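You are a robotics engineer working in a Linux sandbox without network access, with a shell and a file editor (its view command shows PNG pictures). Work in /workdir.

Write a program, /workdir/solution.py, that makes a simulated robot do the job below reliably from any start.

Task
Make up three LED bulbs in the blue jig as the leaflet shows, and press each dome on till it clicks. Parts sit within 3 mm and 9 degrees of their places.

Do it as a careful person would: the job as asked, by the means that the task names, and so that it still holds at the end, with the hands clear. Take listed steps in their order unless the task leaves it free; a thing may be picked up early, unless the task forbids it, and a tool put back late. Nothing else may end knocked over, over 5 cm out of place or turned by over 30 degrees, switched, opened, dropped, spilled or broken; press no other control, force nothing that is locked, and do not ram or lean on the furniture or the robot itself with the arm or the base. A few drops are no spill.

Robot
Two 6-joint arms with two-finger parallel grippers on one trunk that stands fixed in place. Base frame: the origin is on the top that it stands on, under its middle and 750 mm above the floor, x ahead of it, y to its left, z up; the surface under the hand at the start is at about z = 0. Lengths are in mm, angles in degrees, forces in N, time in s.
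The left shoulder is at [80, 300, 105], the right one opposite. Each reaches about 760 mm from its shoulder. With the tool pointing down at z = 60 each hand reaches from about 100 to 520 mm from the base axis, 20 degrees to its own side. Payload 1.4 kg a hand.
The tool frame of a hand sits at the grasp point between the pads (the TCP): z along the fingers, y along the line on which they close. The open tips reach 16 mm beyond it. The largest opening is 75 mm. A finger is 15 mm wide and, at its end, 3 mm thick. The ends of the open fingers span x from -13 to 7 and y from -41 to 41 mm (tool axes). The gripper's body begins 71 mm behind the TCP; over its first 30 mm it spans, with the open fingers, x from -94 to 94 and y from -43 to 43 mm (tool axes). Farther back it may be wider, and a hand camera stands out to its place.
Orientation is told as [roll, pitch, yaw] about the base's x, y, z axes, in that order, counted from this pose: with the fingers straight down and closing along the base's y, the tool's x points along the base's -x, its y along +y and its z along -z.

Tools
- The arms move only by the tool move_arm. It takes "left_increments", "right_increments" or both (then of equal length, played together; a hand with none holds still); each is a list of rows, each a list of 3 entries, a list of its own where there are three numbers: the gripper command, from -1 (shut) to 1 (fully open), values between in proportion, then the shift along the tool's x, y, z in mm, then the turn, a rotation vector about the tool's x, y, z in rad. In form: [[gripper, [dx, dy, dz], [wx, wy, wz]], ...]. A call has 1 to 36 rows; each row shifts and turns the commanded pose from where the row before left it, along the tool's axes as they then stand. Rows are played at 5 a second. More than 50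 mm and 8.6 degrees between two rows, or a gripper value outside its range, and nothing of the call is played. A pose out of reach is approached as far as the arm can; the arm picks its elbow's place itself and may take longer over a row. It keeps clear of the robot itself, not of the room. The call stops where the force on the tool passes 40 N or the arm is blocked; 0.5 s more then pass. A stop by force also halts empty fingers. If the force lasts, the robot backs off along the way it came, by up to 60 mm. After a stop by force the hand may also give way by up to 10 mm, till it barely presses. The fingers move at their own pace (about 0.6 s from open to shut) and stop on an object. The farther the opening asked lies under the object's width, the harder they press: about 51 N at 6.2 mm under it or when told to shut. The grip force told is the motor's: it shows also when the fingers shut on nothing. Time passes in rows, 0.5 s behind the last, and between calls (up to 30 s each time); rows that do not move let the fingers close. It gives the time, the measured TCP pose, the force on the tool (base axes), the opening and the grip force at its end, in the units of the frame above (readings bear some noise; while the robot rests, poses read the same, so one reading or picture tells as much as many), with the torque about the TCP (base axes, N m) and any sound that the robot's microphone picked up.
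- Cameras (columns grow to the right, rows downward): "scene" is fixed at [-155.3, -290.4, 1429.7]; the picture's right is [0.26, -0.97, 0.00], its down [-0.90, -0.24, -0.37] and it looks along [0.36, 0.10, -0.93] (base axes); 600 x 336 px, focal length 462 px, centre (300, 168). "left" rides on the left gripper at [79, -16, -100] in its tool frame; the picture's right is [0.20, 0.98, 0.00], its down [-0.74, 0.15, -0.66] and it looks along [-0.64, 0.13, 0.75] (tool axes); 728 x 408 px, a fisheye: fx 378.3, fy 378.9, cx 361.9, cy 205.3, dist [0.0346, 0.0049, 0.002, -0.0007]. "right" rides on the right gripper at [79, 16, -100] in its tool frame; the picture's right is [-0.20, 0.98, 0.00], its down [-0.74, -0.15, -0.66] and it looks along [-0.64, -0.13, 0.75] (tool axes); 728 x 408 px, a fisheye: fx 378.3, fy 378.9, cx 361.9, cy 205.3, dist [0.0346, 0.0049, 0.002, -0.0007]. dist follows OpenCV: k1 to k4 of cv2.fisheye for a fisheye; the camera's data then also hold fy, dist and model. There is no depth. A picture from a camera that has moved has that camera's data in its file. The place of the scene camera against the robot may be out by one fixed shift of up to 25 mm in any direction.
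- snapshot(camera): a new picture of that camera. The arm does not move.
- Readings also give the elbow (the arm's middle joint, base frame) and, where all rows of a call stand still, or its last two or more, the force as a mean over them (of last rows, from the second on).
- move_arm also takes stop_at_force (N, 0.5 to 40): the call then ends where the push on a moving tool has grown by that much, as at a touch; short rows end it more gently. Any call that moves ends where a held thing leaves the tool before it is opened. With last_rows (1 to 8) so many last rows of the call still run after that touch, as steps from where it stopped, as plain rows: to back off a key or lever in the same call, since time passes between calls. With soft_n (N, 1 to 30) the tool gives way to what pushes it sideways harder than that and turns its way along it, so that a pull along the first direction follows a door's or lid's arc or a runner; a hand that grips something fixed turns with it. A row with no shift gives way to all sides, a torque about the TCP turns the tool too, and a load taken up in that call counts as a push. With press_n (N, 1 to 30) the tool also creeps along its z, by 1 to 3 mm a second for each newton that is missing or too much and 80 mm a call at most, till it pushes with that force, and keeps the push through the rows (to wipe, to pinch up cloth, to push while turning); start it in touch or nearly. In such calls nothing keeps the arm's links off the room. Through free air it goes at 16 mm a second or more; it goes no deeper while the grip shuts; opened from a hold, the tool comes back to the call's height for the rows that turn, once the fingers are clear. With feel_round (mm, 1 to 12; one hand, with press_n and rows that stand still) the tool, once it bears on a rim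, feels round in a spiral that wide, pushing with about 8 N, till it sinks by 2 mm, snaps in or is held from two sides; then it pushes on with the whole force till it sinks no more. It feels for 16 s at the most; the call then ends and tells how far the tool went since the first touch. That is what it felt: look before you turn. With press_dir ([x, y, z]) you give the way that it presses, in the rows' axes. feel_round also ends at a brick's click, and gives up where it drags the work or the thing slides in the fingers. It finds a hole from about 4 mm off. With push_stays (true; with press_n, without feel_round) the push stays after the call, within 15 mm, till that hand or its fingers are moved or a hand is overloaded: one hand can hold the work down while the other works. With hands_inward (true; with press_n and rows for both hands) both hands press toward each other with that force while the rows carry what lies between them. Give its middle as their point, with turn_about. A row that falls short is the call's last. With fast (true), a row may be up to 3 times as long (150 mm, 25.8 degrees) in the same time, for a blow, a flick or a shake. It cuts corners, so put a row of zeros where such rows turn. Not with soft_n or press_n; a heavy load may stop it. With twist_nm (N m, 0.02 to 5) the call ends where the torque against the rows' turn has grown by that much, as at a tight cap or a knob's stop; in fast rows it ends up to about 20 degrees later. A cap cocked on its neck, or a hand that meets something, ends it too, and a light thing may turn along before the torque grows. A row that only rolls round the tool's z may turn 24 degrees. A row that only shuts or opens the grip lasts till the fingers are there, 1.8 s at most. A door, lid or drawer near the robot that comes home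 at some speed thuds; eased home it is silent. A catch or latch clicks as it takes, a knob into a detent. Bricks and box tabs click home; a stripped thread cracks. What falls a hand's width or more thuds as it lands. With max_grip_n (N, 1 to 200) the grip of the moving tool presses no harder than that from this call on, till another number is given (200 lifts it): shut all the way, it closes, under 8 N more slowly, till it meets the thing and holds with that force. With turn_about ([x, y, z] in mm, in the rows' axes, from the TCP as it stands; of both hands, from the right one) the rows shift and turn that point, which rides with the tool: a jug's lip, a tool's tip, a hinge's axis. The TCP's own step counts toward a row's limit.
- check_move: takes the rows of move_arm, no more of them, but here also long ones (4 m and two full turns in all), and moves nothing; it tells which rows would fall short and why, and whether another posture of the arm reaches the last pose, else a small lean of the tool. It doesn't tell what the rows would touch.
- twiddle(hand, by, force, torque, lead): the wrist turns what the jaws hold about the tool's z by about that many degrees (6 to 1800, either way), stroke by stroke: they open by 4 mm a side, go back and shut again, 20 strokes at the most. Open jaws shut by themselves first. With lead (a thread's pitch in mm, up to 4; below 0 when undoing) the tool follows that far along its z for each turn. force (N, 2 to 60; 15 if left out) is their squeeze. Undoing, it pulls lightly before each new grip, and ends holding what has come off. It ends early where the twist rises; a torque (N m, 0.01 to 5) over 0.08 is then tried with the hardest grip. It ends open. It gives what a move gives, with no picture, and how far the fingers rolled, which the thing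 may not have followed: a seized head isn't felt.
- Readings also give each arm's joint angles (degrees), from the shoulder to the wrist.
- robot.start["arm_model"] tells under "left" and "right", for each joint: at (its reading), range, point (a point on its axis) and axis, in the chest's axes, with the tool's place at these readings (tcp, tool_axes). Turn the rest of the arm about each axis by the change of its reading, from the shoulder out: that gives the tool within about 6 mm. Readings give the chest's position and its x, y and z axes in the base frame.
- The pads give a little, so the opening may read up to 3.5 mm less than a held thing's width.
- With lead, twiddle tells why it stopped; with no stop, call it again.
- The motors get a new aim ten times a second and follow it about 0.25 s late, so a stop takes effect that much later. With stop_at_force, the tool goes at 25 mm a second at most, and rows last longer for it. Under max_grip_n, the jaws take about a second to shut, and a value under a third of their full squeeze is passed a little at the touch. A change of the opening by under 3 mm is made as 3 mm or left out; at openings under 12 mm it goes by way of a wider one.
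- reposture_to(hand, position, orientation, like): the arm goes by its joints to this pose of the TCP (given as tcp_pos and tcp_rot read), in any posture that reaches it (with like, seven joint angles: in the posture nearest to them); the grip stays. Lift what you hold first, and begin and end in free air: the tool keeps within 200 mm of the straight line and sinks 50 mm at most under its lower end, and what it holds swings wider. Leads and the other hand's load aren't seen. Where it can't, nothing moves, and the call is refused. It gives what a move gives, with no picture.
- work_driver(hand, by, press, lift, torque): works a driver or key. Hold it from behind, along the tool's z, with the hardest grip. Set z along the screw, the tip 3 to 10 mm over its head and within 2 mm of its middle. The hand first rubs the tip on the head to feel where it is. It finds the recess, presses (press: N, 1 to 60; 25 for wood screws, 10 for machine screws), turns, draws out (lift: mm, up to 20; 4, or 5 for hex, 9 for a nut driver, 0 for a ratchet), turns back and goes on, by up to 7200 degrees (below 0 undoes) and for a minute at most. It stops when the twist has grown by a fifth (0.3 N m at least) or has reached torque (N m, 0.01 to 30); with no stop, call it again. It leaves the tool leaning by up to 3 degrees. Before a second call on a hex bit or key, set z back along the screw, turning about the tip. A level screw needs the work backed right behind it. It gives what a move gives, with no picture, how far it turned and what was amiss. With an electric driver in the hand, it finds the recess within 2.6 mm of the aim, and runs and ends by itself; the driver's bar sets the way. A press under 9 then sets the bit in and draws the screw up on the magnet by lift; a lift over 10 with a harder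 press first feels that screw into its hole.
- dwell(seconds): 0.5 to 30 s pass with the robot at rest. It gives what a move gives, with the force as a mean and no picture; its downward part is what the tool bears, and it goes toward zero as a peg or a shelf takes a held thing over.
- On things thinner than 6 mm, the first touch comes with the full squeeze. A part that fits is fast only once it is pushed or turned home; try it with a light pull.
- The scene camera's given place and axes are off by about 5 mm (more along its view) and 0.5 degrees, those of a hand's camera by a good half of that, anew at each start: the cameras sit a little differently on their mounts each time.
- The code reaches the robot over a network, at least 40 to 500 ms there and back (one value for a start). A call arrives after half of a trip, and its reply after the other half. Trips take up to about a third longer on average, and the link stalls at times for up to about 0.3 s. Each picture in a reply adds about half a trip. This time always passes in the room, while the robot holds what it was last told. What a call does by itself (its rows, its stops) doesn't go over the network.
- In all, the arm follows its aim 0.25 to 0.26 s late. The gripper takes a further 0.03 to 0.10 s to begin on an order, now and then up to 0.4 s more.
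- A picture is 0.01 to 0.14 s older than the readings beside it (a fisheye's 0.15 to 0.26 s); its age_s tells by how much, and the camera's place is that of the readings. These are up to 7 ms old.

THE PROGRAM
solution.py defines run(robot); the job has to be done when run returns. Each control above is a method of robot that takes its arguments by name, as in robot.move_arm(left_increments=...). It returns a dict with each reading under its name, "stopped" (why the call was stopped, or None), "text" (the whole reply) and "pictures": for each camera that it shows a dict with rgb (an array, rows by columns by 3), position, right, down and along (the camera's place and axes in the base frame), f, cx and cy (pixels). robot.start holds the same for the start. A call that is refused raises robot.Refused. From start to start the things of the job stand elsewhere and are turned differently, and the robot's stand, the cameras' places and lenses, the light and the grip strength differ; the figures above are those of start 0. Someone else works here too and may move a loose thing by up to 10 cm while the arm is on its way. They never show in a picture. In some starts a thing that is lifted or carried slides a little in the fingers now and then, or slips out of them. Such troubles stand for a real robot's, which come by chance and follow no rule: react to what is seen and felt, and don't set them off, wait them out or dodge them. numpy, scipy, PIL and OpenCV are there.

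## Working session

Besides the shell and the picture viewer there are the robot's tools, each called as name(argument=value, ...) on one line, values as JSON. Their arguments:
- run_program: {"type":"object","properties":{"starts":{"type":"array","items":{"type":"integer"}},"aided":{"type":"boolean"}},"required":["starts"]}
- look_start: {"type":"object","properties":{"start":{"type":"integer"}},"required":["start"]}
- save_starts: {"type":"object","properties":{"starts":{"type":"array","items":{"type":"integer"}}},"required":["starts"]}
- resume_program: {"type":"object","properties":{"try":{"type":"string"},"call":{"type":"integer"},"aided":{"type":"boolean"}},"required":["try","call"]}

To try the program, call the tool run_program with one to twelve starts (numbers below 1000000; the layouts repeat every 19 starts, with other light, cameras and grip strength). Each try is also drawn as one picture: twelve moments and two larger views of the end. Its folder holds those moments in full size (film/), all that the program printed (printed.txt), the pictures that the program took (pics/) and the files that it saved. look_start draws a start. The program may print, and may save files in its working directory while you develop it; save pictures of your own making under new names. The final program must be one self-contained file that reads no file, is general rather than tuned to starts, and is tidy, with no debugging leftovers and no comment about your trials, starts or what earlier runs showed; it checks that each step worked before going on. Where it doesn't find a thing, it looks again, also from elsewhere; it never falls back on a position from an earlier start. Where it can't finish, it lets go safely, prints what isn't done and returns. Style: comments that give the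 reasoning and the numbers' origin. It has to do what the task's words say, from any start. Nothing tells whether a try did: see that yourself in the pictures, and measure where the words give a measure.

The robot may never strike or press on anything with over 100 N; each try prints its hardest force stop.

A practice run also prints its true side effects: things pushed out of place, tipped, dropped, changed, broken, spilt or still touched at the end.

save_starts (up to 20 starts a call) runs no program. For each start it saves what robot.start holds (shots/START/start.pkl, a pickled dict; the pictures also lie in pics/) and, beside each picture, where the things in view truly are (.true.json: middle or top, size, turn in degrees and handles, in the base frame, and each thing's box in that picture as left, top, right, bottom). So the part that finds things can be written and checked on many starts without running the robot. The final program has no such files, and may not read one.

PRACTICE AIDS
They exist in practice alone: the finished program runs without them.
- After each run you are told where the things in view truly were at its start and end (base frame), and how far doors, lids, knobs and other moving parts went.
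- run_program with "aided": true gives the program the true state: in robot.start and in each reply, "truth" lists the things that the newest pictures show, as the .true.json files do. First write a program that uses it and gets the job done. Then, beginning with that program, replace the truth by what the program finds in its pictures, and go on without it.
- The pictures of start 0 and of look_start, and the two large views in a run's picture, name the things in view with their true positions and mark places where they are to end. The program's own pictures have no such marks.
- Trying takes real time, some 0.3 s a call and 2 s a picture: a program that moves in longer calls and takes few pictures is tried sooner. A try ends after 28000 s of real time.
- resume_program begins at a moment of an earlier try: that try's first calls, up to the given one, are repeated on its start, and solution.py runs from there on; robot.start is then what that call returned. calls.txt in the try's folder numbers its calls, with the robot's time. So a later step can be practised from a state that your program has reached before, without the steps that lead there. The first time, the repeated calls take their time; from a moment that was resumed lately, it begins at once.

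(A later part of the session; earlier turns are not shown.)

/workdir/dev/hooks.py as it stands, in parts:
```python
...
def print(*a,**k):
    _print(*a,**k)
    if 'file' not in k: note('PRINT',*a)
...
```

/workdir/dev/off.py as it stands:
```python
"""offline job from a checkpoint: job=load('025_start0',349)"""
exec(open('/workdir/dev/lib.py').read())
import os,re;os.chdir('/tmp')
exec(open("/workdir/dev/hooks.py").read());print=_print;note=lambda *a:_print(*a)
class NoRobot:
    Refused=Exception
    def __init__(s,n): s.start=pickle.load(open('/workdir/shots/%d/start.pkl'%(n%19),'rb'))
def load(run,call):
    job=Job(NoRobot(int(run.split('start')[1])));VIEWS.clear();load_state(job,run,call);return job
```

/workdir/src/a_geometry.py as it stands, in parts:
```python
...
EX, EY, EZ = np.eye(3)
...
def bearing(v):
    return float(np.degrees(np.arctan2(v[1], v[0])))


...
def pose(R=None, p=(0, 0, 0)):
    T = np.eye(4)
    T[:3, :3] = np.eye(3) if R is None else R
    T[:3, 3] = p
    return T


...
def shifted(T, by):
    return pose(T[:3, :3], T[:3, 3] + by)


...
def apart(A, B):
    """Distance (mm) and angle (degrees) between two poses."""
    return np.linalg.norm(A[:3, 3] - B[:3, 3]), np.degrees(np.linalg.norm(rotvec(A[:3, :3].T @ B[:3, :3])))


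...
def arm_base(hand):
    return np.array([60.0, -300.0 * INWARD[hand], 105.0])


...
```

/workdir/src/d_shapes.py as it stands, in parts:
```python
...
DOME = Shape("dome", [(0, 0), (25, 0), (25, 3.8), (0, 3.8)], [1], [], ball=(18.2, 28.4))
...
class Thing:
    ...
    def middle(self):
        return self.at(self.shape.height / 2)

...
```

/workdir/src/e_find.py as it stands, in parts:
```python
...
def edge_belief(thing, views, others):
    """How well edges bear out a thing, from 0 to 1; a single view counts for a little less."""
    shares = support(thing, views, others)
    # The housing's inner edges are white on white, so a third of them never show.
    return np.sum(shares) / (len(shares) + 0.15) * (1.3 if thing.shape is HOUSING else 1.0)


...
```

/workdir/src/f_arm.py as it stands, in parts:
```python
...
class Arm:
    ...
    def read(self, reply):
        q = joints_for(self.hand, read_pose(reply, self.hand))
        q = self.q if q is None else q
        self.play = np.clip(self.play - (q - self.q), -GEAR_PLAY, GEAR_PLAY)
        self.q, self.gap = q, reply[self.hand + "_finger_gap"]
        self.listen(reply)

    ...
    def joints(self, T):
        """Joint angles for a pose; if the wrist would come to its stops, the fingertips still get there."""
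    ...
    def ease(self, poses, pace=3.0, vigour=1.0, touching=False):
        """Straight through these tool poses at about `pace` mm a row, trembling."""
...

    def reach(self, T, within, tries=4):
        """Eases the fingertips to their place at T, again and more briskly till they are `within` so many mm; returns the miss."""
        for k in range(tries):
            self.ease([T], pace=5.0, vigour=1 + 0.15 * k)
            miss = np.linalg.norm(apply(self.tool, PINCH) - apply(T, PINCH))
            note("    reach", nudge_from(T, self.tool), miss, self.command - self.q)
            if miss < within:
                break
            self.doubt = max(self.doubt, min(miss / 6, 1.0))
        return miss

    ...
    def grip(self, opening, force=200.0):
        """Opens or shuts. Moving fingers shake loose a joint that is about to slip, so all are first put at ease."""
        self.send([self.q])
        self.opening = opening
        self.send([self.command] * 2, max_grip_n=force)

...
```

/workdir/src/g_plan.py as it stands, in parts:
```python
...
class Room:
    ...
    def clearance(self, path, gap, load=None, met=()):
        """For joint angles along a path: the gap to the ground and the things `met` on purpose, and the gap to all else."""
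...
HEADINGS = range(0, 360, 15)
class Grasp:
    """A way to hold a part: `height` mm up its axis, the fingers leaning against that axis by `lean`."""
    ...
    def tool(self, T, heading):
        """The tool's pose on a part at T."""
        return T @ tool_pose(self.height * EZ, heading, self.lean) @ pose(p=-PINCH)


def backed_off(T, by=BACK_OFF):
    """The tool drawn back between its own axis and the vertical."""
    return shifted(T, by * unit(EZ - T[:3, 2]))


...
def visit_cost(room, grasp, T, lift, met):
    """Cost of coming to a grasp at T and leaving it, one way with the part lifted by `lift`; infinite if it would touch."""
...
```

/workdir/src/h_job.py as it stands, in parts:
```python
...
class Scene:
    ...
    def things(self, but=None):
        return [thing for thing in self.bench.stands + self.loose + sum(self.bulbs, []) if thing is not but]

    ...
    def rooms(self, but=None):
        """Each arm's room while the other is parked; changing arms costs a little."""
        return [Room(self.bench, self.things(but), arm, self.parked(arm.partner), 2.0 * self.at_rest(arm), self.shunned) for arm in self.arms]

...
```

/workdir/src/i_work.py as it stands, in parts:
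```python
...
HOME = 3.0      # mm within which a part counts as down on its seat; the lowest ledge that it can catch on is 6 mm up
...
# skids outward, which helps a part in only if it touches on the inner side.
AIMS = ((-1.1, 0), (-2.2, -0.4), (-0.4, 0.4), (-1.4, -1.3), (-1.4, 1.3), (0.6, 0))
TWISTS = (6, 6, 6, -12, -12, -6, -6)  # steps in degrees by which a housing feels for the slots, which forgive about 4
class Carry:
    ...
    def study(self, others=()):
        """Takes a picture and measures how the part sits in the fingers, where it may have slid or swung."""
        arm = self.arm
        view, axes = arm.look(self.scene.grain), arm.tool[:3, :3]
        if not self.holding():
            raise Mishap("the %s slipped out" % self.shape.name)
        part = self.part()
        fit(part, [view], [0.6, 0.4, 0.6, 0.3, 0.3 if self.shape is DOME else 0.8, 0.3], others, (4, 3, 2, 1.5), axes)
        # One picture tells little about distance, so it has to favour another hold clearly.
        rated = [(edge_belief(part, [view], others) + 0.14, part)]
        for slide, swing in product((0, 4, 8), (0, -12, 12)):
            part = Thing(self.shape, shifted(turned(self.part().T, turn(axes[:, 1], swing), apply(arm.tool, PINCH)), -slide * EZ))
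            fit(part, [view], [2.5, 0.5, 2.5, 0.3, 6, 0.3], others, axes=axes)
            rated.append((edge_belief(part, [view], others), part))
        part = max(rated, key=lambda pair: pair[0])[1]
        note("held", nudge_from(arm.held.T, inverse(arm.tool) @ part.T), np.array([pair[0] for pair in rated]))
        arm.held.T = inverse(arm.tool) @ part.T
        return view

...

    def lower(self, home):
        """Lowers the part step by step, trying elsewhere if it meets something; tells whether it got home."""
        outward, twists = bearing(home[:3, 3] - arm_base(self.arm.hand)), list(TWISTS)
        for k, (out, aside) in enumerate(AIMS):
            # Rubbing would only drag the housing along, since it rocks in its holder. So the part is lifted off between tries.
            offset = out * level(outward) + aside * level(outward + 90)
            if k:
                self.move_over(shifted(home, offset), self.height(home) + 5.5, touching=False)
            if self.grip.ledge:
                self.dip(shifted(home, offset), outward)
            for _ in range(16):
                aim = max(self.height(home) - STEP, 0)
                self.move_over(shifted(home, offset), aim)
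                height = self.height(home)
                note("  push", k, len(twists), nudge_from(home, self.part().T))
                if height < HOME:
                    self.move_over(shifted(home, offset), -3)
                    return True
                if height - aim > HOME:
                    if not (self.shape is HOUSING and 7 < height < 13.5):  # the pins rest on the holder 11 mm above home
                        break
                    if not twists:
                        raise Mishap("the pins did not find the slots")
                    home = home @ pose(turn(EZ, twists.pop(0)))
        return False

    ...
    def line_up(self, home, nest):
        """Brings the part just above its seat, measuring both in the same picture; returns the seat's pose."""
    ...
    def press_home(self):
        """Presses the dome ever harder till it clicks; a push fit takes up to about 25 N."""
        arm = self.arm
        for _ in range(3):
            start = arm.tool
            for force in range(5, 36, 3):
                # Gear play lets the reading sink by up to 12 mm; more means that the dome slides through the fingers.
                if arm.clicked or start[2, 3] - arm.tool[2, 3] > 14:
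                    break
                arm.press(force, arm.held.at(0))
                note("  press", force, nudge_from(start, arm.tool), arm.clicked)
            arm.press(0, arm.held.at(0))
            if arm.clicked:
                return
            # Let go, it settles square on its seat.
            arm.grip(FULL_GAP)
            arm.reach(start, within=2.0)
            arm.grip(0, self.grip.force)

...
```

```bash
cd /workdir && python3 - <<'EOF'
def sub(f,a,b):
    s=open(f).read();assert s.count(a)==1,(f,a,s.count(a));open(f,'w').write(s.replace(a,b))
H='src/h_job.py';G='src/g_plan.py';E='src/e_find.py';I='src/i_work.py';F='src/f_arm.py'
sub(I,'''        rated = [(edge_belief(part, [view], others) + 0.14, part)]
        for slide, swing in product((0, 4, 8), (0, -12, 12)):
''','''        rated = [(max(edge_belief(part, [view], others) + 0.14, 0.45), part)]
        for slide, swing in product((0, 4, 8, 12, 16), (0, -12, 12)):
            if slide > 8 and max(sure for sure, _ in rated) > 0.65:
                break
''')
sub(I,'''    def lower(self, home):
        """Lowers the part step by step, trying elsewhere if it meets something; tells whether it got home."""
        outward, twists = bearing(home[:3, 3] - arm_base(self.arm.hand)), list(TWISTS)
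        for k, (out, aside) in enumerate(AIMS):
''','''    def lower(self, home, aims):
        """Lowers the part step by step, at the next aim if it meets something; tells whether it got home."""
        outward, twists = bearing(home[:3, 3] - arm_base(self.arm.hand)), list(TWISTS)
        for k, (out, aside) in enumerate(aims):
''')
sub(I,'''                if height < HOME:
''','''                if height > self.grip.entry + 5 and height - aim > HOME or apart(home, self.part().T)[0] > height + 8:
                    return False  # it does not sit in the fingers as was thought
                if height < HOME:
''')
sub(I,'''        for _ in range(3):
            home = self.line_up(home, nest)
            if self.lower(home):
''','''        for aims in 2 * AIMS:
            home = self.line_up(home, nest)
            if self.lower(home, aims):
''')
sub(I,'''AIMS = ((-1.1, 0), (-2.2, -0.4), (-0.4, 0.4), (-1.4, -1.3), (-1.4, 1.3), (0.6, 0))''','''AIMS = (((-1.1, 0), (-2.2, -0.6), (-0.4, 0.6)), ((-1.4, 0), (-1.4, -1.4), (-1.4, 1.4)))''')
sub(F,'''    def reach(self, T, within, tries=4):
        """Eases the fingertips to their place at T, again and more briskly till they are `within` so many mm; returns the miss."""
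        for k in range(tries):
            self.ease([T], pace=5.0, vigour=1 + 0.15 * k)
''','''    def reach(self, T, within, tries=6):
        """Eases the fingertips to their place at T, again and more briskly till they are about `within` so many mm; returns the miss."""
        for k in range(tries):
            self.ease([T], pace=5.0, vigour=1 + 0.15 * min(k, 3))
''')
sub(F,'''            if miss < within:''','''            if miss < within * (1 + 0.15 * k):''')
EOF
cat > dev/t38.py <<'EOF'
exec(open('/workdir/dev/off.py').read())
job=load('037_start60',275);sc=job.scene
part=min([p for p in sc.loose],key=lambda p:p.middle[0]);print(part.middle,part.axis,sc.bench.T[:3,3],[(t.shape.name,t.middle.round()) for t in sc.things() if np.linalg.norm(t.middle-part.middle)<150])
room=sc.rooms()[1];frame=pose(p=part.T[:3,3])
for lean in range(-60,70,10):
    g=Grasp(DOME,16,lean);out=[]
    for h in HEADINGS:
        T=g.tool(frame,h);qs=[room.arm.calibration.joints(w) for w in (T,backed_off(T),shifted(T,15*EZ))]
        if min(map(joint_room,qs))>0:
            cl,re=room.clearance(qs,g.opening,met=[part])
            if re.min()>-12: out.append('%d:j%d c%.0f r%.0f,%.0f%s'%(h,min(map(joint_room,qs)),cl[:2].min(),re[0],re[1],'*' if visit_cost(room,g,T,15,[part])<np.inf else ''))
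    print(lean,*out)
EOF
python3 dev/t38.py; grep PLAN runs/034_start41/log.txt | tail -4
```

```text
[ 175.43 -259.2    35.4 ] [-0.02 -0.02  1.  ] [ 263.27 -136.05    0.  ] [('pedestal', array([ 256., -346.,   16.])), ('dome', array([ 175., -259.,   35.])), ('holder', array([ 264., -231.,   45.])), ('housing', array([ 265., -231.,   72.])), ('driver board', array([ 264., -231.,   94.])), ('lamp plate', array([ 264., -231.,   99.])), ('dome', array([ 264., -231.,  123.]))]
-60 105:j3 c-31 r-1,1 270:j9 c-31 r-10,-3
-50 90:j3 c-14 r-2,4 105:j6 c-14 r5,7 120:j9 c-14 r-1,-2
-40 90:j6 c-8 r6,1 105:j9 c7 r8,15* 120:j10 c7 r-5,3 285:j10 c3 r-1,8 300:j8 c-5 r-2,14 315:j5 c-6 r-5,1
-30 90:j9 c6 r2,-0 105:j11 c9 r4,11* 120:j11 c8 r-8,2 285:j11 c3 r-3,5 300:j10 c-0 r5,11 315:j9 c0 r-5,0
-20 75:j11 c5 r-8,-6 90:j12 c9 r2,5 105:j12 c9 r-1,7 120:j12 c8 r-9,2 285:j12 c5 r-6,4 300:j12 c4 r3,10 315:j11 c4 r-6,0
-10 75:j14 c7 r-9,-2 90:j13 c9 r1,8 105:j13 c9 r-5,5 120:j12 c8 r-9,2 285:j12 c7 r-7,4 300:j13 c6 r-3,5 315:j13 c8 r-5,2
0 75:j15 c9 r-8,-0 90:j14 c9 r-6,2 105:j13 c9 r-7,4 120:j11 c8 r-9,3 285:j12 c9 r-7,4 300:j14 c8 r-7,3 315:j15 c8 r-5,2
10 75:j16 c9 r-11,-5 90:j14 c9 r-11,-3 105:j11 c9 r-7,4 120:j9 c8 r-8,4 285:j10 c9 r-7,5 300:j13 c8 r-9,2 315:j15 c8 r-12,-5
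20 105:j8 c9 r-7,5 120:j3 c8 r-7,6 285:j7 c8 r-6,6 300:j10 c8 r-8,2
30 105:j1 c9 r-6,5 300:j5 c8 r-9,2
40
50
60
[326 v64] PLAN dome right 12.96 lean -10 h 16.0 [ 160.29 -382.33   35.38] 1.1 -> [ 263.17 -136.42  100.  ] 0.0
[350 v67] PLAN dome right 2.15 lean 20 h 16.0 [ 399.36 -275.47   35.41] 0.7 -> [262.28 -41.45 100.  ] 0.0
[373 v70] PLAN dome right 28.08 lean -20 h 16.0 [ 175.07 -259.65   35.51] 2.43 -> [ 388.56 -185.4    12.  ] 0.0
[392 v75] PLAN dome right 4.21 lean 20 h 16.0 [ 388.88 -185.38   35.54] 2.38 -> [ 263.94 -231.61  100.  ] 0.0
```

```bash
cd /workdir && ls && wc -l src/* && cat dev/build.sh
```

```text
dev
old
pics
runs
shots
solution.py
src
start0
v
  173 src/a_geometry.py
  176 src/b_camera.py
  185 src/c_calibrate.py
  189 src/d_shapes.py
  232 src/e_find.py
  145 src/f_arm.py
  208 src/g_plan.py
  177 src/h_job.py
  335 src/i_work.py
 1820 total
#!/bin/bash
# build.sh: final file; build.sh dev: with hooks; build.sh RUN CALL: with hooks, resuming at a checkpoint
cd /workdir
if [ -z "$1" ]; then cat src/*.py | grep -v '^ *\(note\|checkpoint\)(' > solution.py
else cat src/*.py dev/hooks.py > solution.py
  if [ -n "$2" ]; then echo "RESUME=('$1',$2)" >> solution.py; fi
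  if [ -n "$3" ]; then cat $3 >> solution.py; fi
fi
python3 -c "import ast;ast.parse(open('/workdir/solution.py').read())"; wc -l solution.py
```

```bash
cd /workdir && cat src/a_geometry.py src/b_camera.py src/c_calibrate.py
```

```text
from itertools import combinations, product

import cv2
import numpy as np

HANDS = ("left", "right")
EX, EY, EZ = np.eye(3)


# ---------------------------------------------------------------- geometry

def unit(v):
    v = np.asarray(v, float)
    return v / (np.linalg.norm(v, axis=-1, keepdims=True) + 1e-12)


def rotation(rotvec):
    return cv2.Rodrigues(np.asarray(rotvec, float))[0]


def rotvec(R):
    w = np.array([R[2, 1] - R[1, 2], R[0, 2] - R[2, 0], R[1, 0] - R[0, 1]]) / 2
    s, c = np.linalg.norm(w), (np.trace(R) - 1) / 2
    return cv2.Rodrigues(R)[0].ravel() if s < 1e-6 and c < 0 else w * np.arctan2(s, c) / (s + 1e-15)


def turn(axis, degrees):
    return rotation(unit(axis) * np.radians(degrees))


def between(a, b):
    """The smallest rotation that takes direction a to direction b."""
    n = np.cross(a, b)
    if np.linalg.norm(n) < 1e-9:
        return np.eye(3) if np.dot(a, b) > 0 else turn(np.cross(a, [0.6, 0.8, 0.1]), 180)
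    return rotation(unit(n) * np.arctan2(np.linalg.norm(n), np.dot(a, b)))


def angle(a, b):
    return float(np.degrees(np.arctan2(np.linalg.norm(np.cross(a, b)), np.dot(a, b))))


def bearing(v):
    return float(np.degrees(np.arctan2(v[1], v[0])))


def level(degrees):
    return np.array([np.cos(np.radians(degrees)), np.sin(np.radians(degrees)), 0.0])


def wrap(degrees, period=360.0):
    return (degrees + period / 2) % period - period / 2


def pose(R=None, p=(0, 0, 0)):
    T = np.eye(4)
    T[:3, :3] = np.eye(3) if R is None else R
    T[:3, 3] = p
    return T


def inverse(T):
    return pose(T[:3, :3].T, -T[:3, :3].T @ T[:3, 3])


def apply(T, points):
    return np.asarray(points, float) @ T[:3, :3].T + T[:3, 3]


def shifted(T, by):
    return pose(T[:3, :3], T[:3, 3] + by)


def turned(T, R, about):
    return pose(R @ T[:3, :3], R @ (T[:3, 3] - about) + about)


def nudged(T, by):
    """T shifted by by[:3] (mm) and turned about its own origin by the rotation vector by[3:] (degrees)."""
    return pose(rotation(np.radians(by[3:])) @ T[:3, :3], T[:3, 3] + by[:3])


def nudge_from(A, B):
    return np.r_[B[:3, 3] - A[:3, 3], np.degrees(rotvec(B[:3, :3] @ A[:3, :3].T))]


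def blend(A, B, t):
    return pose(A[:3, :3] @ rotation(t * rotvec(A[:3, :3].T @ B[:3, :3])), A[:3, 3] + t * (B[:3, 3] - A[:3, 3]))


def apart(A, B):
    """Distance (mm) and angle (degrees) between two poses."""
    return np.linalg.norm(A[:3, 3] - B[:3, 3]), np.degrees(np.linalg.norm(rotvec(A[:3, :3].T @ B[:3, :3])))


FINGERS_DOWN = np.diag([-1.0, 1.0, -1.0])


def tool_pose(p, heading, lean):
    """The tool at p, its camera looking toward `heading`, the fingers swung that way by `lean`."""
    return pose(turn(EZ, heading) @ turn(EY, -lean) @ FINGERS_DOWN, p)


# -------------------------------------------------------------- kinematics
# Lengths and ranges are those of robot.start["arm_model"], turned back to zero readings.

JOINT_RANGE = np.array([[-148, 173], [-88, 118], [2, 175], [-88, 88], [2, 178], [-118, 118]], float)
INWARD = {"left": -1, "right": 1}
UPPER_ARM, FOREARM, ELBOW_KINK = 264.0, np.hypot(60, 245), np.arctan2(60, 245)
WRIST_LINK = 74.0
TCP_FROM_WRIST = np.array([44.0, 0.0, 166.3])


def arm_base(hand):
    return np.array([60.0, -300.0 * INWARD[hand], 105.0])


def links(hand, q):
    """Tool pose at the joint angles q, and the places of shoulder, elbow, forearm's end and wrist."""
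    s = INWARD[hand]
    a, b, c, d, e, f = np.radians(q)
    out = np.array([np.cos(a), s * np.sin(a), 0.0])
    side = np.array([-out[1], out[0], 0.0])

    def along(t):
        return np.sin(t) * out + np.cos(t) * EZ

    shoulder = arm_base(hand) + 20 * out
    elbow = shoulder + UPPER_ARM * along(b)
    fore = elbow + FOREARM * along(b + c - ELBOW_KINK)
    wrist = fore + WRIST_LINK * along(b + c + d)
    z = np.sin(e) * along(b + c + d) + s * np.cos(e) * side
    x0 = along(b + c + d + np.pi / 2)
    x = np.cos(f) * x0 + s * np.sin(f) * np.cross(z, x0)
    R = np.array([x, np.cross(z, x), z]).T
    return pose(R, wrist + R @ TCP_FROM_WRIST), np.array([shoulder, elbow, fore, wrist])


def forward(hand, q):
    return links(hand, q)[0]


def joints_for(hand, T):
    """Joint angles (elbow up) for a tool pose, whatever their ranges; None beyond the arm's length."""
    s = INWARD[hand]
    x, z = T[:3, 0], T[:3, 2]
    w = T[:3, 3] - T[:3, :3] @ TCP_FROM_WRIST - arm_base(hand)
    a = np.arctan2(w[1], w[0])
    out = np.array([np.cos(a), np.sin(a), 0.0])
    pitch = np.arctan2(z @ out, z[2]) % (2 * np.pi)
    e = np.arccos(np.clip(s * (z[1] * out[0] - z[0] * out[1]), -1, 1))
    r, h = w @ out - 20 - WRIST_LINK * np.sin(pitch), w[2] - WRIST_LINK * np.cos(pitch)
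    cos = (r * r + h * h - UPPER_ARM ** 2 - FOREARM ** 2) / (2 * UPPER_ARM * FOREARM)
    if abs(cos) > 1:
        return None
    bend = np.arccos(cos)
    b = np.arctan2(r, h) - np.arctan2(FOREARM * np.sin(bend), UPPER_ARM + FOREARM * cos)
    c = bend + ELBOW_KINK
    x0 = np.cos(pitch) * out - np.sin(pitch) * EZ
    f = s * np.arctan2(-x0 @ T[:3, 1], x0 @ x)
    return np.degrees([s * a, b, c, pitch - b - c, e, f])


def joint_room(q):
    """Degrees left to the nearest joint stop."""
    return -99.0 if q is None else float(np.min(np.minimum(q - JOINT_RANGE[:, 0], JOINT_RANGE[:, 1] - q)))


def read_pose(reply, hand):
    roll, pitch, yaw = reply[hand + "_tcp_rot"]
    return pose(turn(EZ, yaw) @ turn(EY, pitch) @ turn(EX, roll) @ FINGERS_DOWN, reply[hand + "_tcp_pos"])


# ----------------------------------------------------------------- cameras

BOARD_TOP = 12.0


# A finger in slices, from the tip back: z, the x of its two edges, and its thickness (tool axes, mm).
FINGER = np.array([[13.5, -3, 6.5, 2], [-8, -23, 8.5, 5], [-30, -45, 14, 10], [-42, -62, 17, 13], [-56, -92, 21, 17], [-68, -92, 21, 17]])


def finger_blocks(gap):
    """The fingers and their carriages as convex blocks of corners, in tool axes."""
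    slices = [[[x, side * (gap / 2 + t), z] for x in (x0, x1) for t in (0, thick)] for side in (1, -1) for z, x0, x1, thick in FINGER]
    blocks = [np.array(slices[k] + slices[k + 1]) for k in range(len(slices) - 1) if k != len(FINGER) - 1]
    return blocks + [np.array([[x, y, z] for x in (-94, 0) for y in (-45, 45) for z in (-57, -80)])]


class Calibration:
    """How one arm truly stands against its readings: joint offsets, the foot's pose and the camera's seat."""

    # What is expected before any picture, and how far off that may be (degrees and mm, in the order of `values`).
    # The spreads are those stated for the robot; the feet lean back by most of a degree, as measured on the board.
    EXPECTED = np.array([0, 0.4, 0.5, 0, 0, 0, 0, 0, -2, 0, -0.85, 0, 0, 0, 0, 0, 0, 0])
    SPREAD = np.array([1.5, 0.7, 0.7, 3, 3, 3, 1, 1.5, 2, 0.2, 0.4, 0.01, 2, 2, 4, 0.25, 0.25, 0.25])

    def __init__(self, hand, start):
        self.hand = hand
        self.given_mount = inverse(read_pose(start, hand)) @ camera_pose(start["pictures"][hand])
        self.set(self.EXPECTED.copy())

    def set(self, values):
        self.values = values
        self.foot = nudged(pose(p=arm_base(self.hand)), values[6:12]) @ pose(p=-arm_base(self.hand))
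        self.mount = self.given_mount @ nudged(pose(), values[12:])

    def tool(self, q):
        return self.foot @ forward(self.hand, q + self.values[:6])

    def joints(self, T):
        q = joints_for(self.hand, inverse(self.foot) @ T)
        return None if q is None else q - self.values[:6]


def camera_pose(picture):
    u, _, vt = np.linalg.svd(np.array([picture["right"], picture["down"], picture["along"]], float).T)
    return pose(u @ vt, picture["position"])


class View:
    """A hand camera's picture with its fisheye model, placed by the arm's calibration and a nudge of its own."""

    def __init__(self, picture, calibration, q, gap):
        self.rgb = np.asarray(picture["rgb"], np.uint8)
        self.hand, self.calibration, self.q, self.gap = calibration.hand, calibration, q, gap
        self.focal = np.array([picture["f"], picture["fy"]], float)
        self.centre = np.array([picture["cx"], picture["cy"]], float)
        self.dist = np.asarray(picture["dist"], float)
        self.nudge = np.zeros(6)
        self._steepness, self._edge_map, self._masks = None, None, {}
        self.place()

    def place(self):
        self.T = nudged(self.calibration.tool(self.q) @ self.calibration.mount, self.nudge)
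        self.eye, self._hand = self.T[:3, 3], None

    def _stretch(self, t):
        k, t2 = self.dist, t * t
        return 1 + t2 * (k[0] + t2 * (k[1] + t2 * (k[2] + t2 * k[3])))

    def pixels(self, local):
        r = np.hypot(local[..., 0], local[..., 1]) + 1e-9
        t = np.minimum(np.arctan2(r, local[..., 2]), 1.5)
        return local[..., :2] * (t * self._stretch(t) / r)[..., None] * self.focal + self.centre

    def project(self, points):
        return self.pixels((points - self.eye) @ self.T[:3, :3])

    def local_rays(self, uv):
        m = (np.asarray(uv, float) - self.centre) / self.focal
        t = d = np.hypot(m[..., 0], m[..., 1]) + 1e-12
        for _ in range(6):
            t = d / self._stretch(t)
        return np.concatenate([m * (np.sin(t) / d)[..., None], np.cos(t)[..., None]], -1)

    def rays(self, uv):
        return self.local_rays(uv) @ self.T[:3, :3].T

    def on_plane(self, uv, z):
        d = self.rays(uv)
        return self.eye + d * ((z - self.eye[2]) / np.minimum(d[..., 2], -1e-3))[..., None]

    def hand_mask(self):
        if self._hand is None:
            self._hand = np.zeros(self.rgb.shape[:2], np.uint8)
            for block in finger_blocks(self.gap):
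                edges = np.linspace(block[:, None], block[None], 6).reshape(-1, 3)
                outline = cv2.convexHull(self.pixels(apply(inverse(self.calibration.mount), edges)).astype(np.int32))
                cv2.fillConvexPoly(self._hand, outline, 1)
            self._hand = cv2.dilate(self._hand, cv2.getStructuringElement(cv2.MORPH_ELLIPSE, (13, 13)))
        return self._hand

    def mask(self, colour):
        if colour not in self._masks:
            self._masks[colour] = colour(self.rgb).astype(np.uint8)
        return self._masks[colour]

    def steepness(self):
        """Per pixel: the two terms that give the squared colour slope in any direction, and the brightness around."""
        if self._steepness is None:
            rgb = cv2.GaussianBlur(self.rgb.astype(np.float32), (0, 0), 0.7)
            # Hue counts for more than brightness, which shadows change too.
            tones = rgb @ np.float32([[0.33, 1.0, 0.5], [0.34, 0.0, -1.0], [0.33, -1.0, 0.5]])
            x, y = cv2.Sobel(tones, -1, 1, 0, scale=1 / 8), cv2.Sobel(tones, -1, 0, 1, scale=1 / 8)
            terms = np.dstack([(x * x - y * y).sum(-1), (2 * x * y).sum(-1), cv2.blur(tones[..., 0], (7, 7))])
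            self._steepness = np.clip(np.round(terms), -32767, 32767).astype(np.int16)  # dozens of views are kept at once
        return self._steepness

    def edge_map(self):
        """For eight directions across an edge, at half size: whether there is such an edge within four pixels, from 0 to 255."""
        if self._edge_map is None:
            a, b, light = cv2.split(self.steepness().astype(np.float32))
            layers = []
            for t in np.arange(8) * np.pi / 4:
                contrast = np.sqrt(np.maximum(a * np.cos(t) + b * np.sin(t) - 0.6 * np.hypot(a, b), 0) / 0.4)
                layer = np.clip(255 * (contrast / (0.05 * (40 + light)) - 0.4), 0, 255).astype(np.uint8)
                layers.append(cv2.dilate(layer, cv2.getStructuringElement(cv2.MORPH_ELLIPSE, (7, 7)))[::2, ::2])
            self._edge_map = np.array(layers)
        return self._edge_map

    def shows(self, point, border=4):
        return bool(self.inside(self.project(point), border))

    def inside(self, uv, border=4):
        h, w = self.rgb.shape[:2]
        return (uv[..., 0] > border) & (uv[..., 0] < w - 1 - border) & (uv[..., 1] > border) & (uv[..., 1] < h - 1 - border)


def sample(image, uv):
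    """Bilinear values of an image at pixel places of any shape; zero outside."""
    flat = np.asarray(uv, np.float32).reshape(-1, 2)
    count = len(flat)
    flat = np.vstack([flat, np.zeros((-count % 512 + 512, 2), np.float32)]).reshape(-1, 512, 2)
    values = cv2.remap(image, flat, None, cv2.INTER_LINEAR)
    return values.reshape((-1,) + image.shape[2:])[:count].reshape(uv.shape[:-1] + image.shape[2:])


def hsv(rgb):
    """Hue (degrees), saturation and value (0 to 1) of a lightly smoothed picture."""
    h, s, v = cv2.split(cv2.cvtColor(cv2.GaussianBlur(rgb.astype(np.float32) / 255, (0, 0), 1.0), cv2.COLOR_RGB2HSV))
    return h, s, v


def wood_mask(rgb):
    h, s, v = hsv(rgb)
    return (h > 15) & (h < 58) & (s > 0.24) & (v > 0.15)


def blue_mask(rgb):
    h, s, v = hsv(rgb)
    return (h > 190) & (h < 230) & (s > 0.24) & (v > 0.12)


def green_mask(rgb):
    h, s, v = hsv(rgb)
    return (h > 80) & (h < 170) & (s > 0.13) & (v > 0.08)  # seen from straight above, the glare pales it to 0.15


def yellow_mask(rgb):
    h, s, v = hsv(rgb)
    return (h > 35) & (h < 70) & (s > 0.3) & (v > 0.2)


def pale_mask(rgb):
    h, s, v = hsv(rgb)
    return (s < 0.27) & (v > 0.25)


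# -------------------------------------------------------- self-calibration
# The readings are off by some degrees at each joint. The board's grain is a plane of known height, so the
# right calibration is the one that makes all pictures of it agree. Merged into one map, the grain then tells
# where the camera is for every later picture.

GRAIN_STEP = 0.8  # mm per pixel of the top views, about what the cameras resolve from 250 mm
PATCH = 16        # half the side of a patch of grain, in those pixels
READING_NOISE = np.array([0.35] * 3 + [0.08] * 3)  # mm and degrees that no calibration explains


class Grain:
    """Fine contrast of the wood as seen from straight above, how well each spot is seen, and the corner in pixels."""

    def __init__(self, detail, weight, corner):
        x, y, width, height = cv2.boundingRect(cv2.dilate((weight > 0).astype(np.uint8), np.ones((25, 25), np.uint8)))
        area = np.s_[y:y + max(height, 64), x:x + max(width, 64)]
        self.detail, self.weight, self.corner = detail[area].copy(), weight[area].astype(np.float16), corner + (x, y)
        self.whole = cv2.blur((weight[area] > 0).astype(np.float32), (2 * PATCH + 1,) * 2) > 0.95

    def places(self, pixels):
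        xy = GRAIN_STEP * (self.corner + np.asarray(pixels, float).reshape(-1, 2))
        return np.c_[xy, np.full(len(xy), BOARD_TOP)]


def grain_of(view):
    size = 704
    ahead = view.eye + 170 * level(bearing(view.T[:3, 2]))
    corner = np.round(ahead[:2] / GRAIN_STEP).astype(int) - size // 2
    coarse = np.arange(1.5, size, 4)
    grid = np.stack(np.broadcast_arrays(GRAIN_STEP * (corner[0] + coarse[None]), GRAIN_STEP * (corner[1] + coarse[:, None]), BOARD_TOP), -1)
    uv = cv2.resize(view.project(grid).astype(np.float32), (size, size))
    distance = cv2.resize(np.linalg.norm(grid - view.eye, axis=-1).astype(np.float32), (size, size))
    footprint = distance ** 2 / float(view.eye[2] - BOARD_TOP) / float(view.focal[0])  # mm of board per pixel
    wood = cv2.erode((wood_mask(view.rgb) & (view.hand_mask() == 0)).astype(np.uint8), np.ones((7, 7), np.uint8))
    mask = ((sample(wood, uv) > 0) & (footprint < 2.2) & view.inside(uv)).astype(np.float32)
    mask[:4] = mask[-4:] = mask[:, :4] = mask[:, -4:] = 0
    light = np.log(sample(cv2.GaussianBlur(view.rgb.astype(np.float32).mean(-1), (0, 0), 0.5), uv) + 5)
    # Shadows move with the arms; only the fine detail belongs to the wood.
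    detail = (light - cv2.GaussianBlur(light * mask, (0, 0), 6) / (cv2.GaussianBlur(mask, (0, 0), 6) + 1e-3)) * mask
    return Grain(cv2.GaussianBlur(np.clip(detail, -0.14, 0.14), (0, 0), 0.8), mask / (0.5 + footprint) ** 3, corner)


def merged_grain(views):
    grains = [grain_of(view) for view in views]
    corner = np.min([g.corner for g in grains], 0)
    width, height = np.max([g.corner + g.detail.shape[::-1] for g in grains], 0) - corner
    detail, weight = np.zeros((2, height, width), np.float32)
    for g in grains:
        x, y = g.corner - corner
        area = np.s_[y:y + g.detail.shape[0], x:x + g.detail.shape[1]]
        detail[area] += g.detail * g.weight
        weight[area] += g.weight
    return Grain(detail / (weight + 1e-6), weight, corner)


def spot_matches(grains):
    """Like-looking spots in pairs of top views that may be tens of millimetres out."""
    sift, found = cv2.SIFT_create(nfeatures=900, contrastThreshold=0.01, edgeThreshold=14), []
    for g in grains:
        picture = np.clip(128 + 900 * g.detail, 0, 255).astype(np.uint8)
        spots = {k.pt: k.size for k in sift.detect(picture, cv2.erode((g.weight > 0).astype(np.uint8), np.ones((9, 9), np.uint8)))}
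        spots, words = sift.compute(picture, [cv2.KeyPoint(x, y, max(size, 4.0), 0) for (x, y), size in spots.items()])
        found.append((g.places([k.pt for k in spots]), unit(np.sqrt(words))) if len(spots) > 9 else None)
    for i, j in zip(*np.triu_indices(len(grains), 1)):
        if found[i] is None or found[j] is None:
            continue
        (a, words_a), (b, words_b) = found[i], found[j]
        unlike = 2 - 2 * words_a @ words_b.T + 9 * (np.linalg.norm(a[:, None] - b, axis=-1) > 100)
        order = np.argsort(unlike, 1)[:, :2]
        best, second = np.take_along_axis(unlike, order, 1).T
        keep = (best < 0.65 * second) & (best < 1)
        a, b = a[keep], b[order[keep, 0]]
        if len(a) >= 8:
            _, agree = cv2.estimateAffine2D(a[:, :2].copy(), b[:, :2].copy(), ransacReprojThreshold=3.0)
            if agree is not None and agree.sum() >= 8:
                agree = agree.ravel() > 0
                yield i, j, a[agree], b[agree], np.tile(np.eye(2), (agree.sum(), 1, 1))


def patch_spots(grain, count):
    spots = cv2.goodFeaturesToTrack(grain.detail, count, 0.02, 18, mask=grain.whole.astype(np.uint8), blockSize=15)
    return [] if spots is None else spots[:, 0].astype(int)


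def patch_matches(grain, spots, other, reach):
    """Patches found again within `reach` pixels: both places, and a matrix that scales their misfit to its noise."""
    here, there, trust, edge = [], [], [], PATCH + reach
    for x, y in spots:
        u, v = (x, y) + grain.corner - other.corner
        if min(x, y, u, v) < edge or u >= other.whole.shape[1] - edge or v >= len(other.whole) - edge or not other.whole[v, u]:
            continue
        score = cv2.matchTemplate(other.detail[v - edge:v + edge + 1, u - edge:u + edge + 1],
                                  grain.detail[y - PATCH:y + PATCH + 1, x - PATCH:x + PATCH + 1], cv2.TM_CCOEFF_NORMED)
        _, best, _, (m, n) = cv2.minMaxLoc(score)
        if best < 0.6 or min(m, n) == 0 or max(m, n) == 2 * reach:
            continue
        # The summit's curvature says how sure the match is: much less so along the grain than across it.
        s = score[n - 1:n + 2, m - 1:m + 2].astype(float)
        skew = (s[0, 2] + s[2, 0] - s[0, 0] - s[2, 2]) / 4
        curve = np.array([[2 * best - s[1, 0] - s[1, 2], skew], [skew, 2 * best - s[0, 1] - s[2, 1]]])
        if np.linalg.det(curve) > 1e-9:
            rest = np.linalg.solve(curve, [s[1, 2] - s[1, 0], s[2, 1] - s[0, 1]]) / 2
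            if abs(rest).max() < 1.5:
                here.append([x, y])
                there.append(np.array([u + m, v + n]) - reach + rest)
                trust.append(5 * np.linalg.cholesky(curve / (1.05 - best)).T)
    return grain.places(here), other.places(there), np.reshape(trust, (-1, 2, 2))


def ground_slopes(view, points):
    """How the places on the board that a view sees move when its camera is nudged."""
    arm = points - view.eye
    flatten = np.eye(3)[:2] - (arm[:, :2] / arm[:, 2:])[:, :, None] * EZ
    return np.concatenate([flatten, np.radians(np.cross(arm[:, None], flatten))], 2)


def normal_equations(misfit, slopes, trust, scale):
    """One Gauss-Newton step's terms, with Cauchy weights."""
    r, J = np.einsum("nij,nj->ni", trust, misfit[:, :2]), trust @ slopes
    weighted = J / (scale ** 2 + np.sum(r ** 2, 1))[:, None, None]
    return np.einsum("nia,nib->ab", weighted, J), np.einsum("nia,ni->a", weighted, r)


def adjust(views, calibrations, matches, scales):
    """Fits the calibrations and each view's nudge to the matches."""
    matches = [(i, j, views[i].project(a), views[j].project(b), trust) for i, j, a, b, trust in matches if len(a) >= 3]
    count, size = len(views), len(Calibration.SPREAD)
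    prior = np.r_[np.tile(READING_NOISE, count), np.tile(Calibration.SPREAD, 2)] ** -2.0
    for scale in scales:
        H, g = np.zeros((6 * count, 6 * count)), np.zeros(6 * count)
        for i, j, uv_a, uv_b, trust in matches:
            a, b = views[i].on_plane(uv_a, BOARD_TOP), views[j].on_plane(uv_b, BOARD_TOP)
            # Slopes taken at the common place, or shrinking the whole scene would pass for a better fit.
            slopes = np.concatenate([ground_slopes(views[i], (a + b) / 2), -ground_slopes(views[j], (a + b) / 2)], 2)
            pair_H, pair_g = normal_equations(a - b, slopes, trust, scale)
            both = np.r_[6 * i:6 * i + 6, 6 * j:6 * j + 6]
            H[np.ix_(both, both)] += pair_H
            g[both] += pair_g
        chain = np.eye(6 * count, len(prior))
        for h, calibration in enumerate(calibrations):
            values = calibration.values
            for k in range(size):
                calibration.set(values + 0.01 * np.eye(size)[k])
                for i, view in enumerate(views):
                    if view.calibration is calibration:
                        moved = nudged(calibration.tool(view.q) @ calibration.mount, view.nudge)
                        chain[6 * i:6 * i + 6, 6 * count + size * h + k] = nudge_from(view.T, moved) / 0.01
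            calibration.set(values)
        x = np.concatenate([view.nudge for view in views] + [c.values - c.EXPECTED for c in calibrations])
        x -= np.linalg.solve(chain.T @ H @ chain + np.diag(prior), chain.T @ g + prior * x)
        for calibration, values in zip(calibrations, x[6 * count:].reshape(2, -1)):
            calibration.set(values + calibration.EXPECTED)
        for view, nudge in zip(views, x[:6 * count].reshape(-1, 6)):
            view.nudge = nudge
            view.place()


def close_matches(grains, reach):
    for i, grain in enumerate(grains):
        spots = patch_spots(grain, 90)
        for j in range(i + 1, len(grains)):
            yield i, j, *patch_matches(grain, spots, grains[j], reach)


def calibrate(views, calibrations):
    """Calibrates both arms on these pictures, first coarsely and then finely."""
    adjust(views, calibrations, spot_matches([grain_of(view) for view in views]), (20, 10, 5, 3, 2))
    for reach in (8, 4):
        adjust(views, calibrations, close_matches([grain_of(view) for view in views], reach), (4, 2, 1))


def localise(view, board_grain):
    """Nudges a new view till its grain lies on the map; without enough grain it stays where the readings put it."""
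    prior = (3 * READING_NOISE) ** -2.0
    for reach in (8, 3):
        grain = grain_of(view)
        here, there, trust = patch_matches(grain, patch_spots(grain, 150), board_grain, reach)
        if len(here) < 8:
            return
        uv = view.project(here)
        for scale in (8, 4, 2, 1):
            H, g = normal_equations(view.on_plane(uv, BOARD_TOP) - there, ground_slopes(view, there), trust, scale)
            view.nudge = view.nudge - np.linalg.solve(H + np.diag(prior), g + prior * view.nudge)
            view.place()
```

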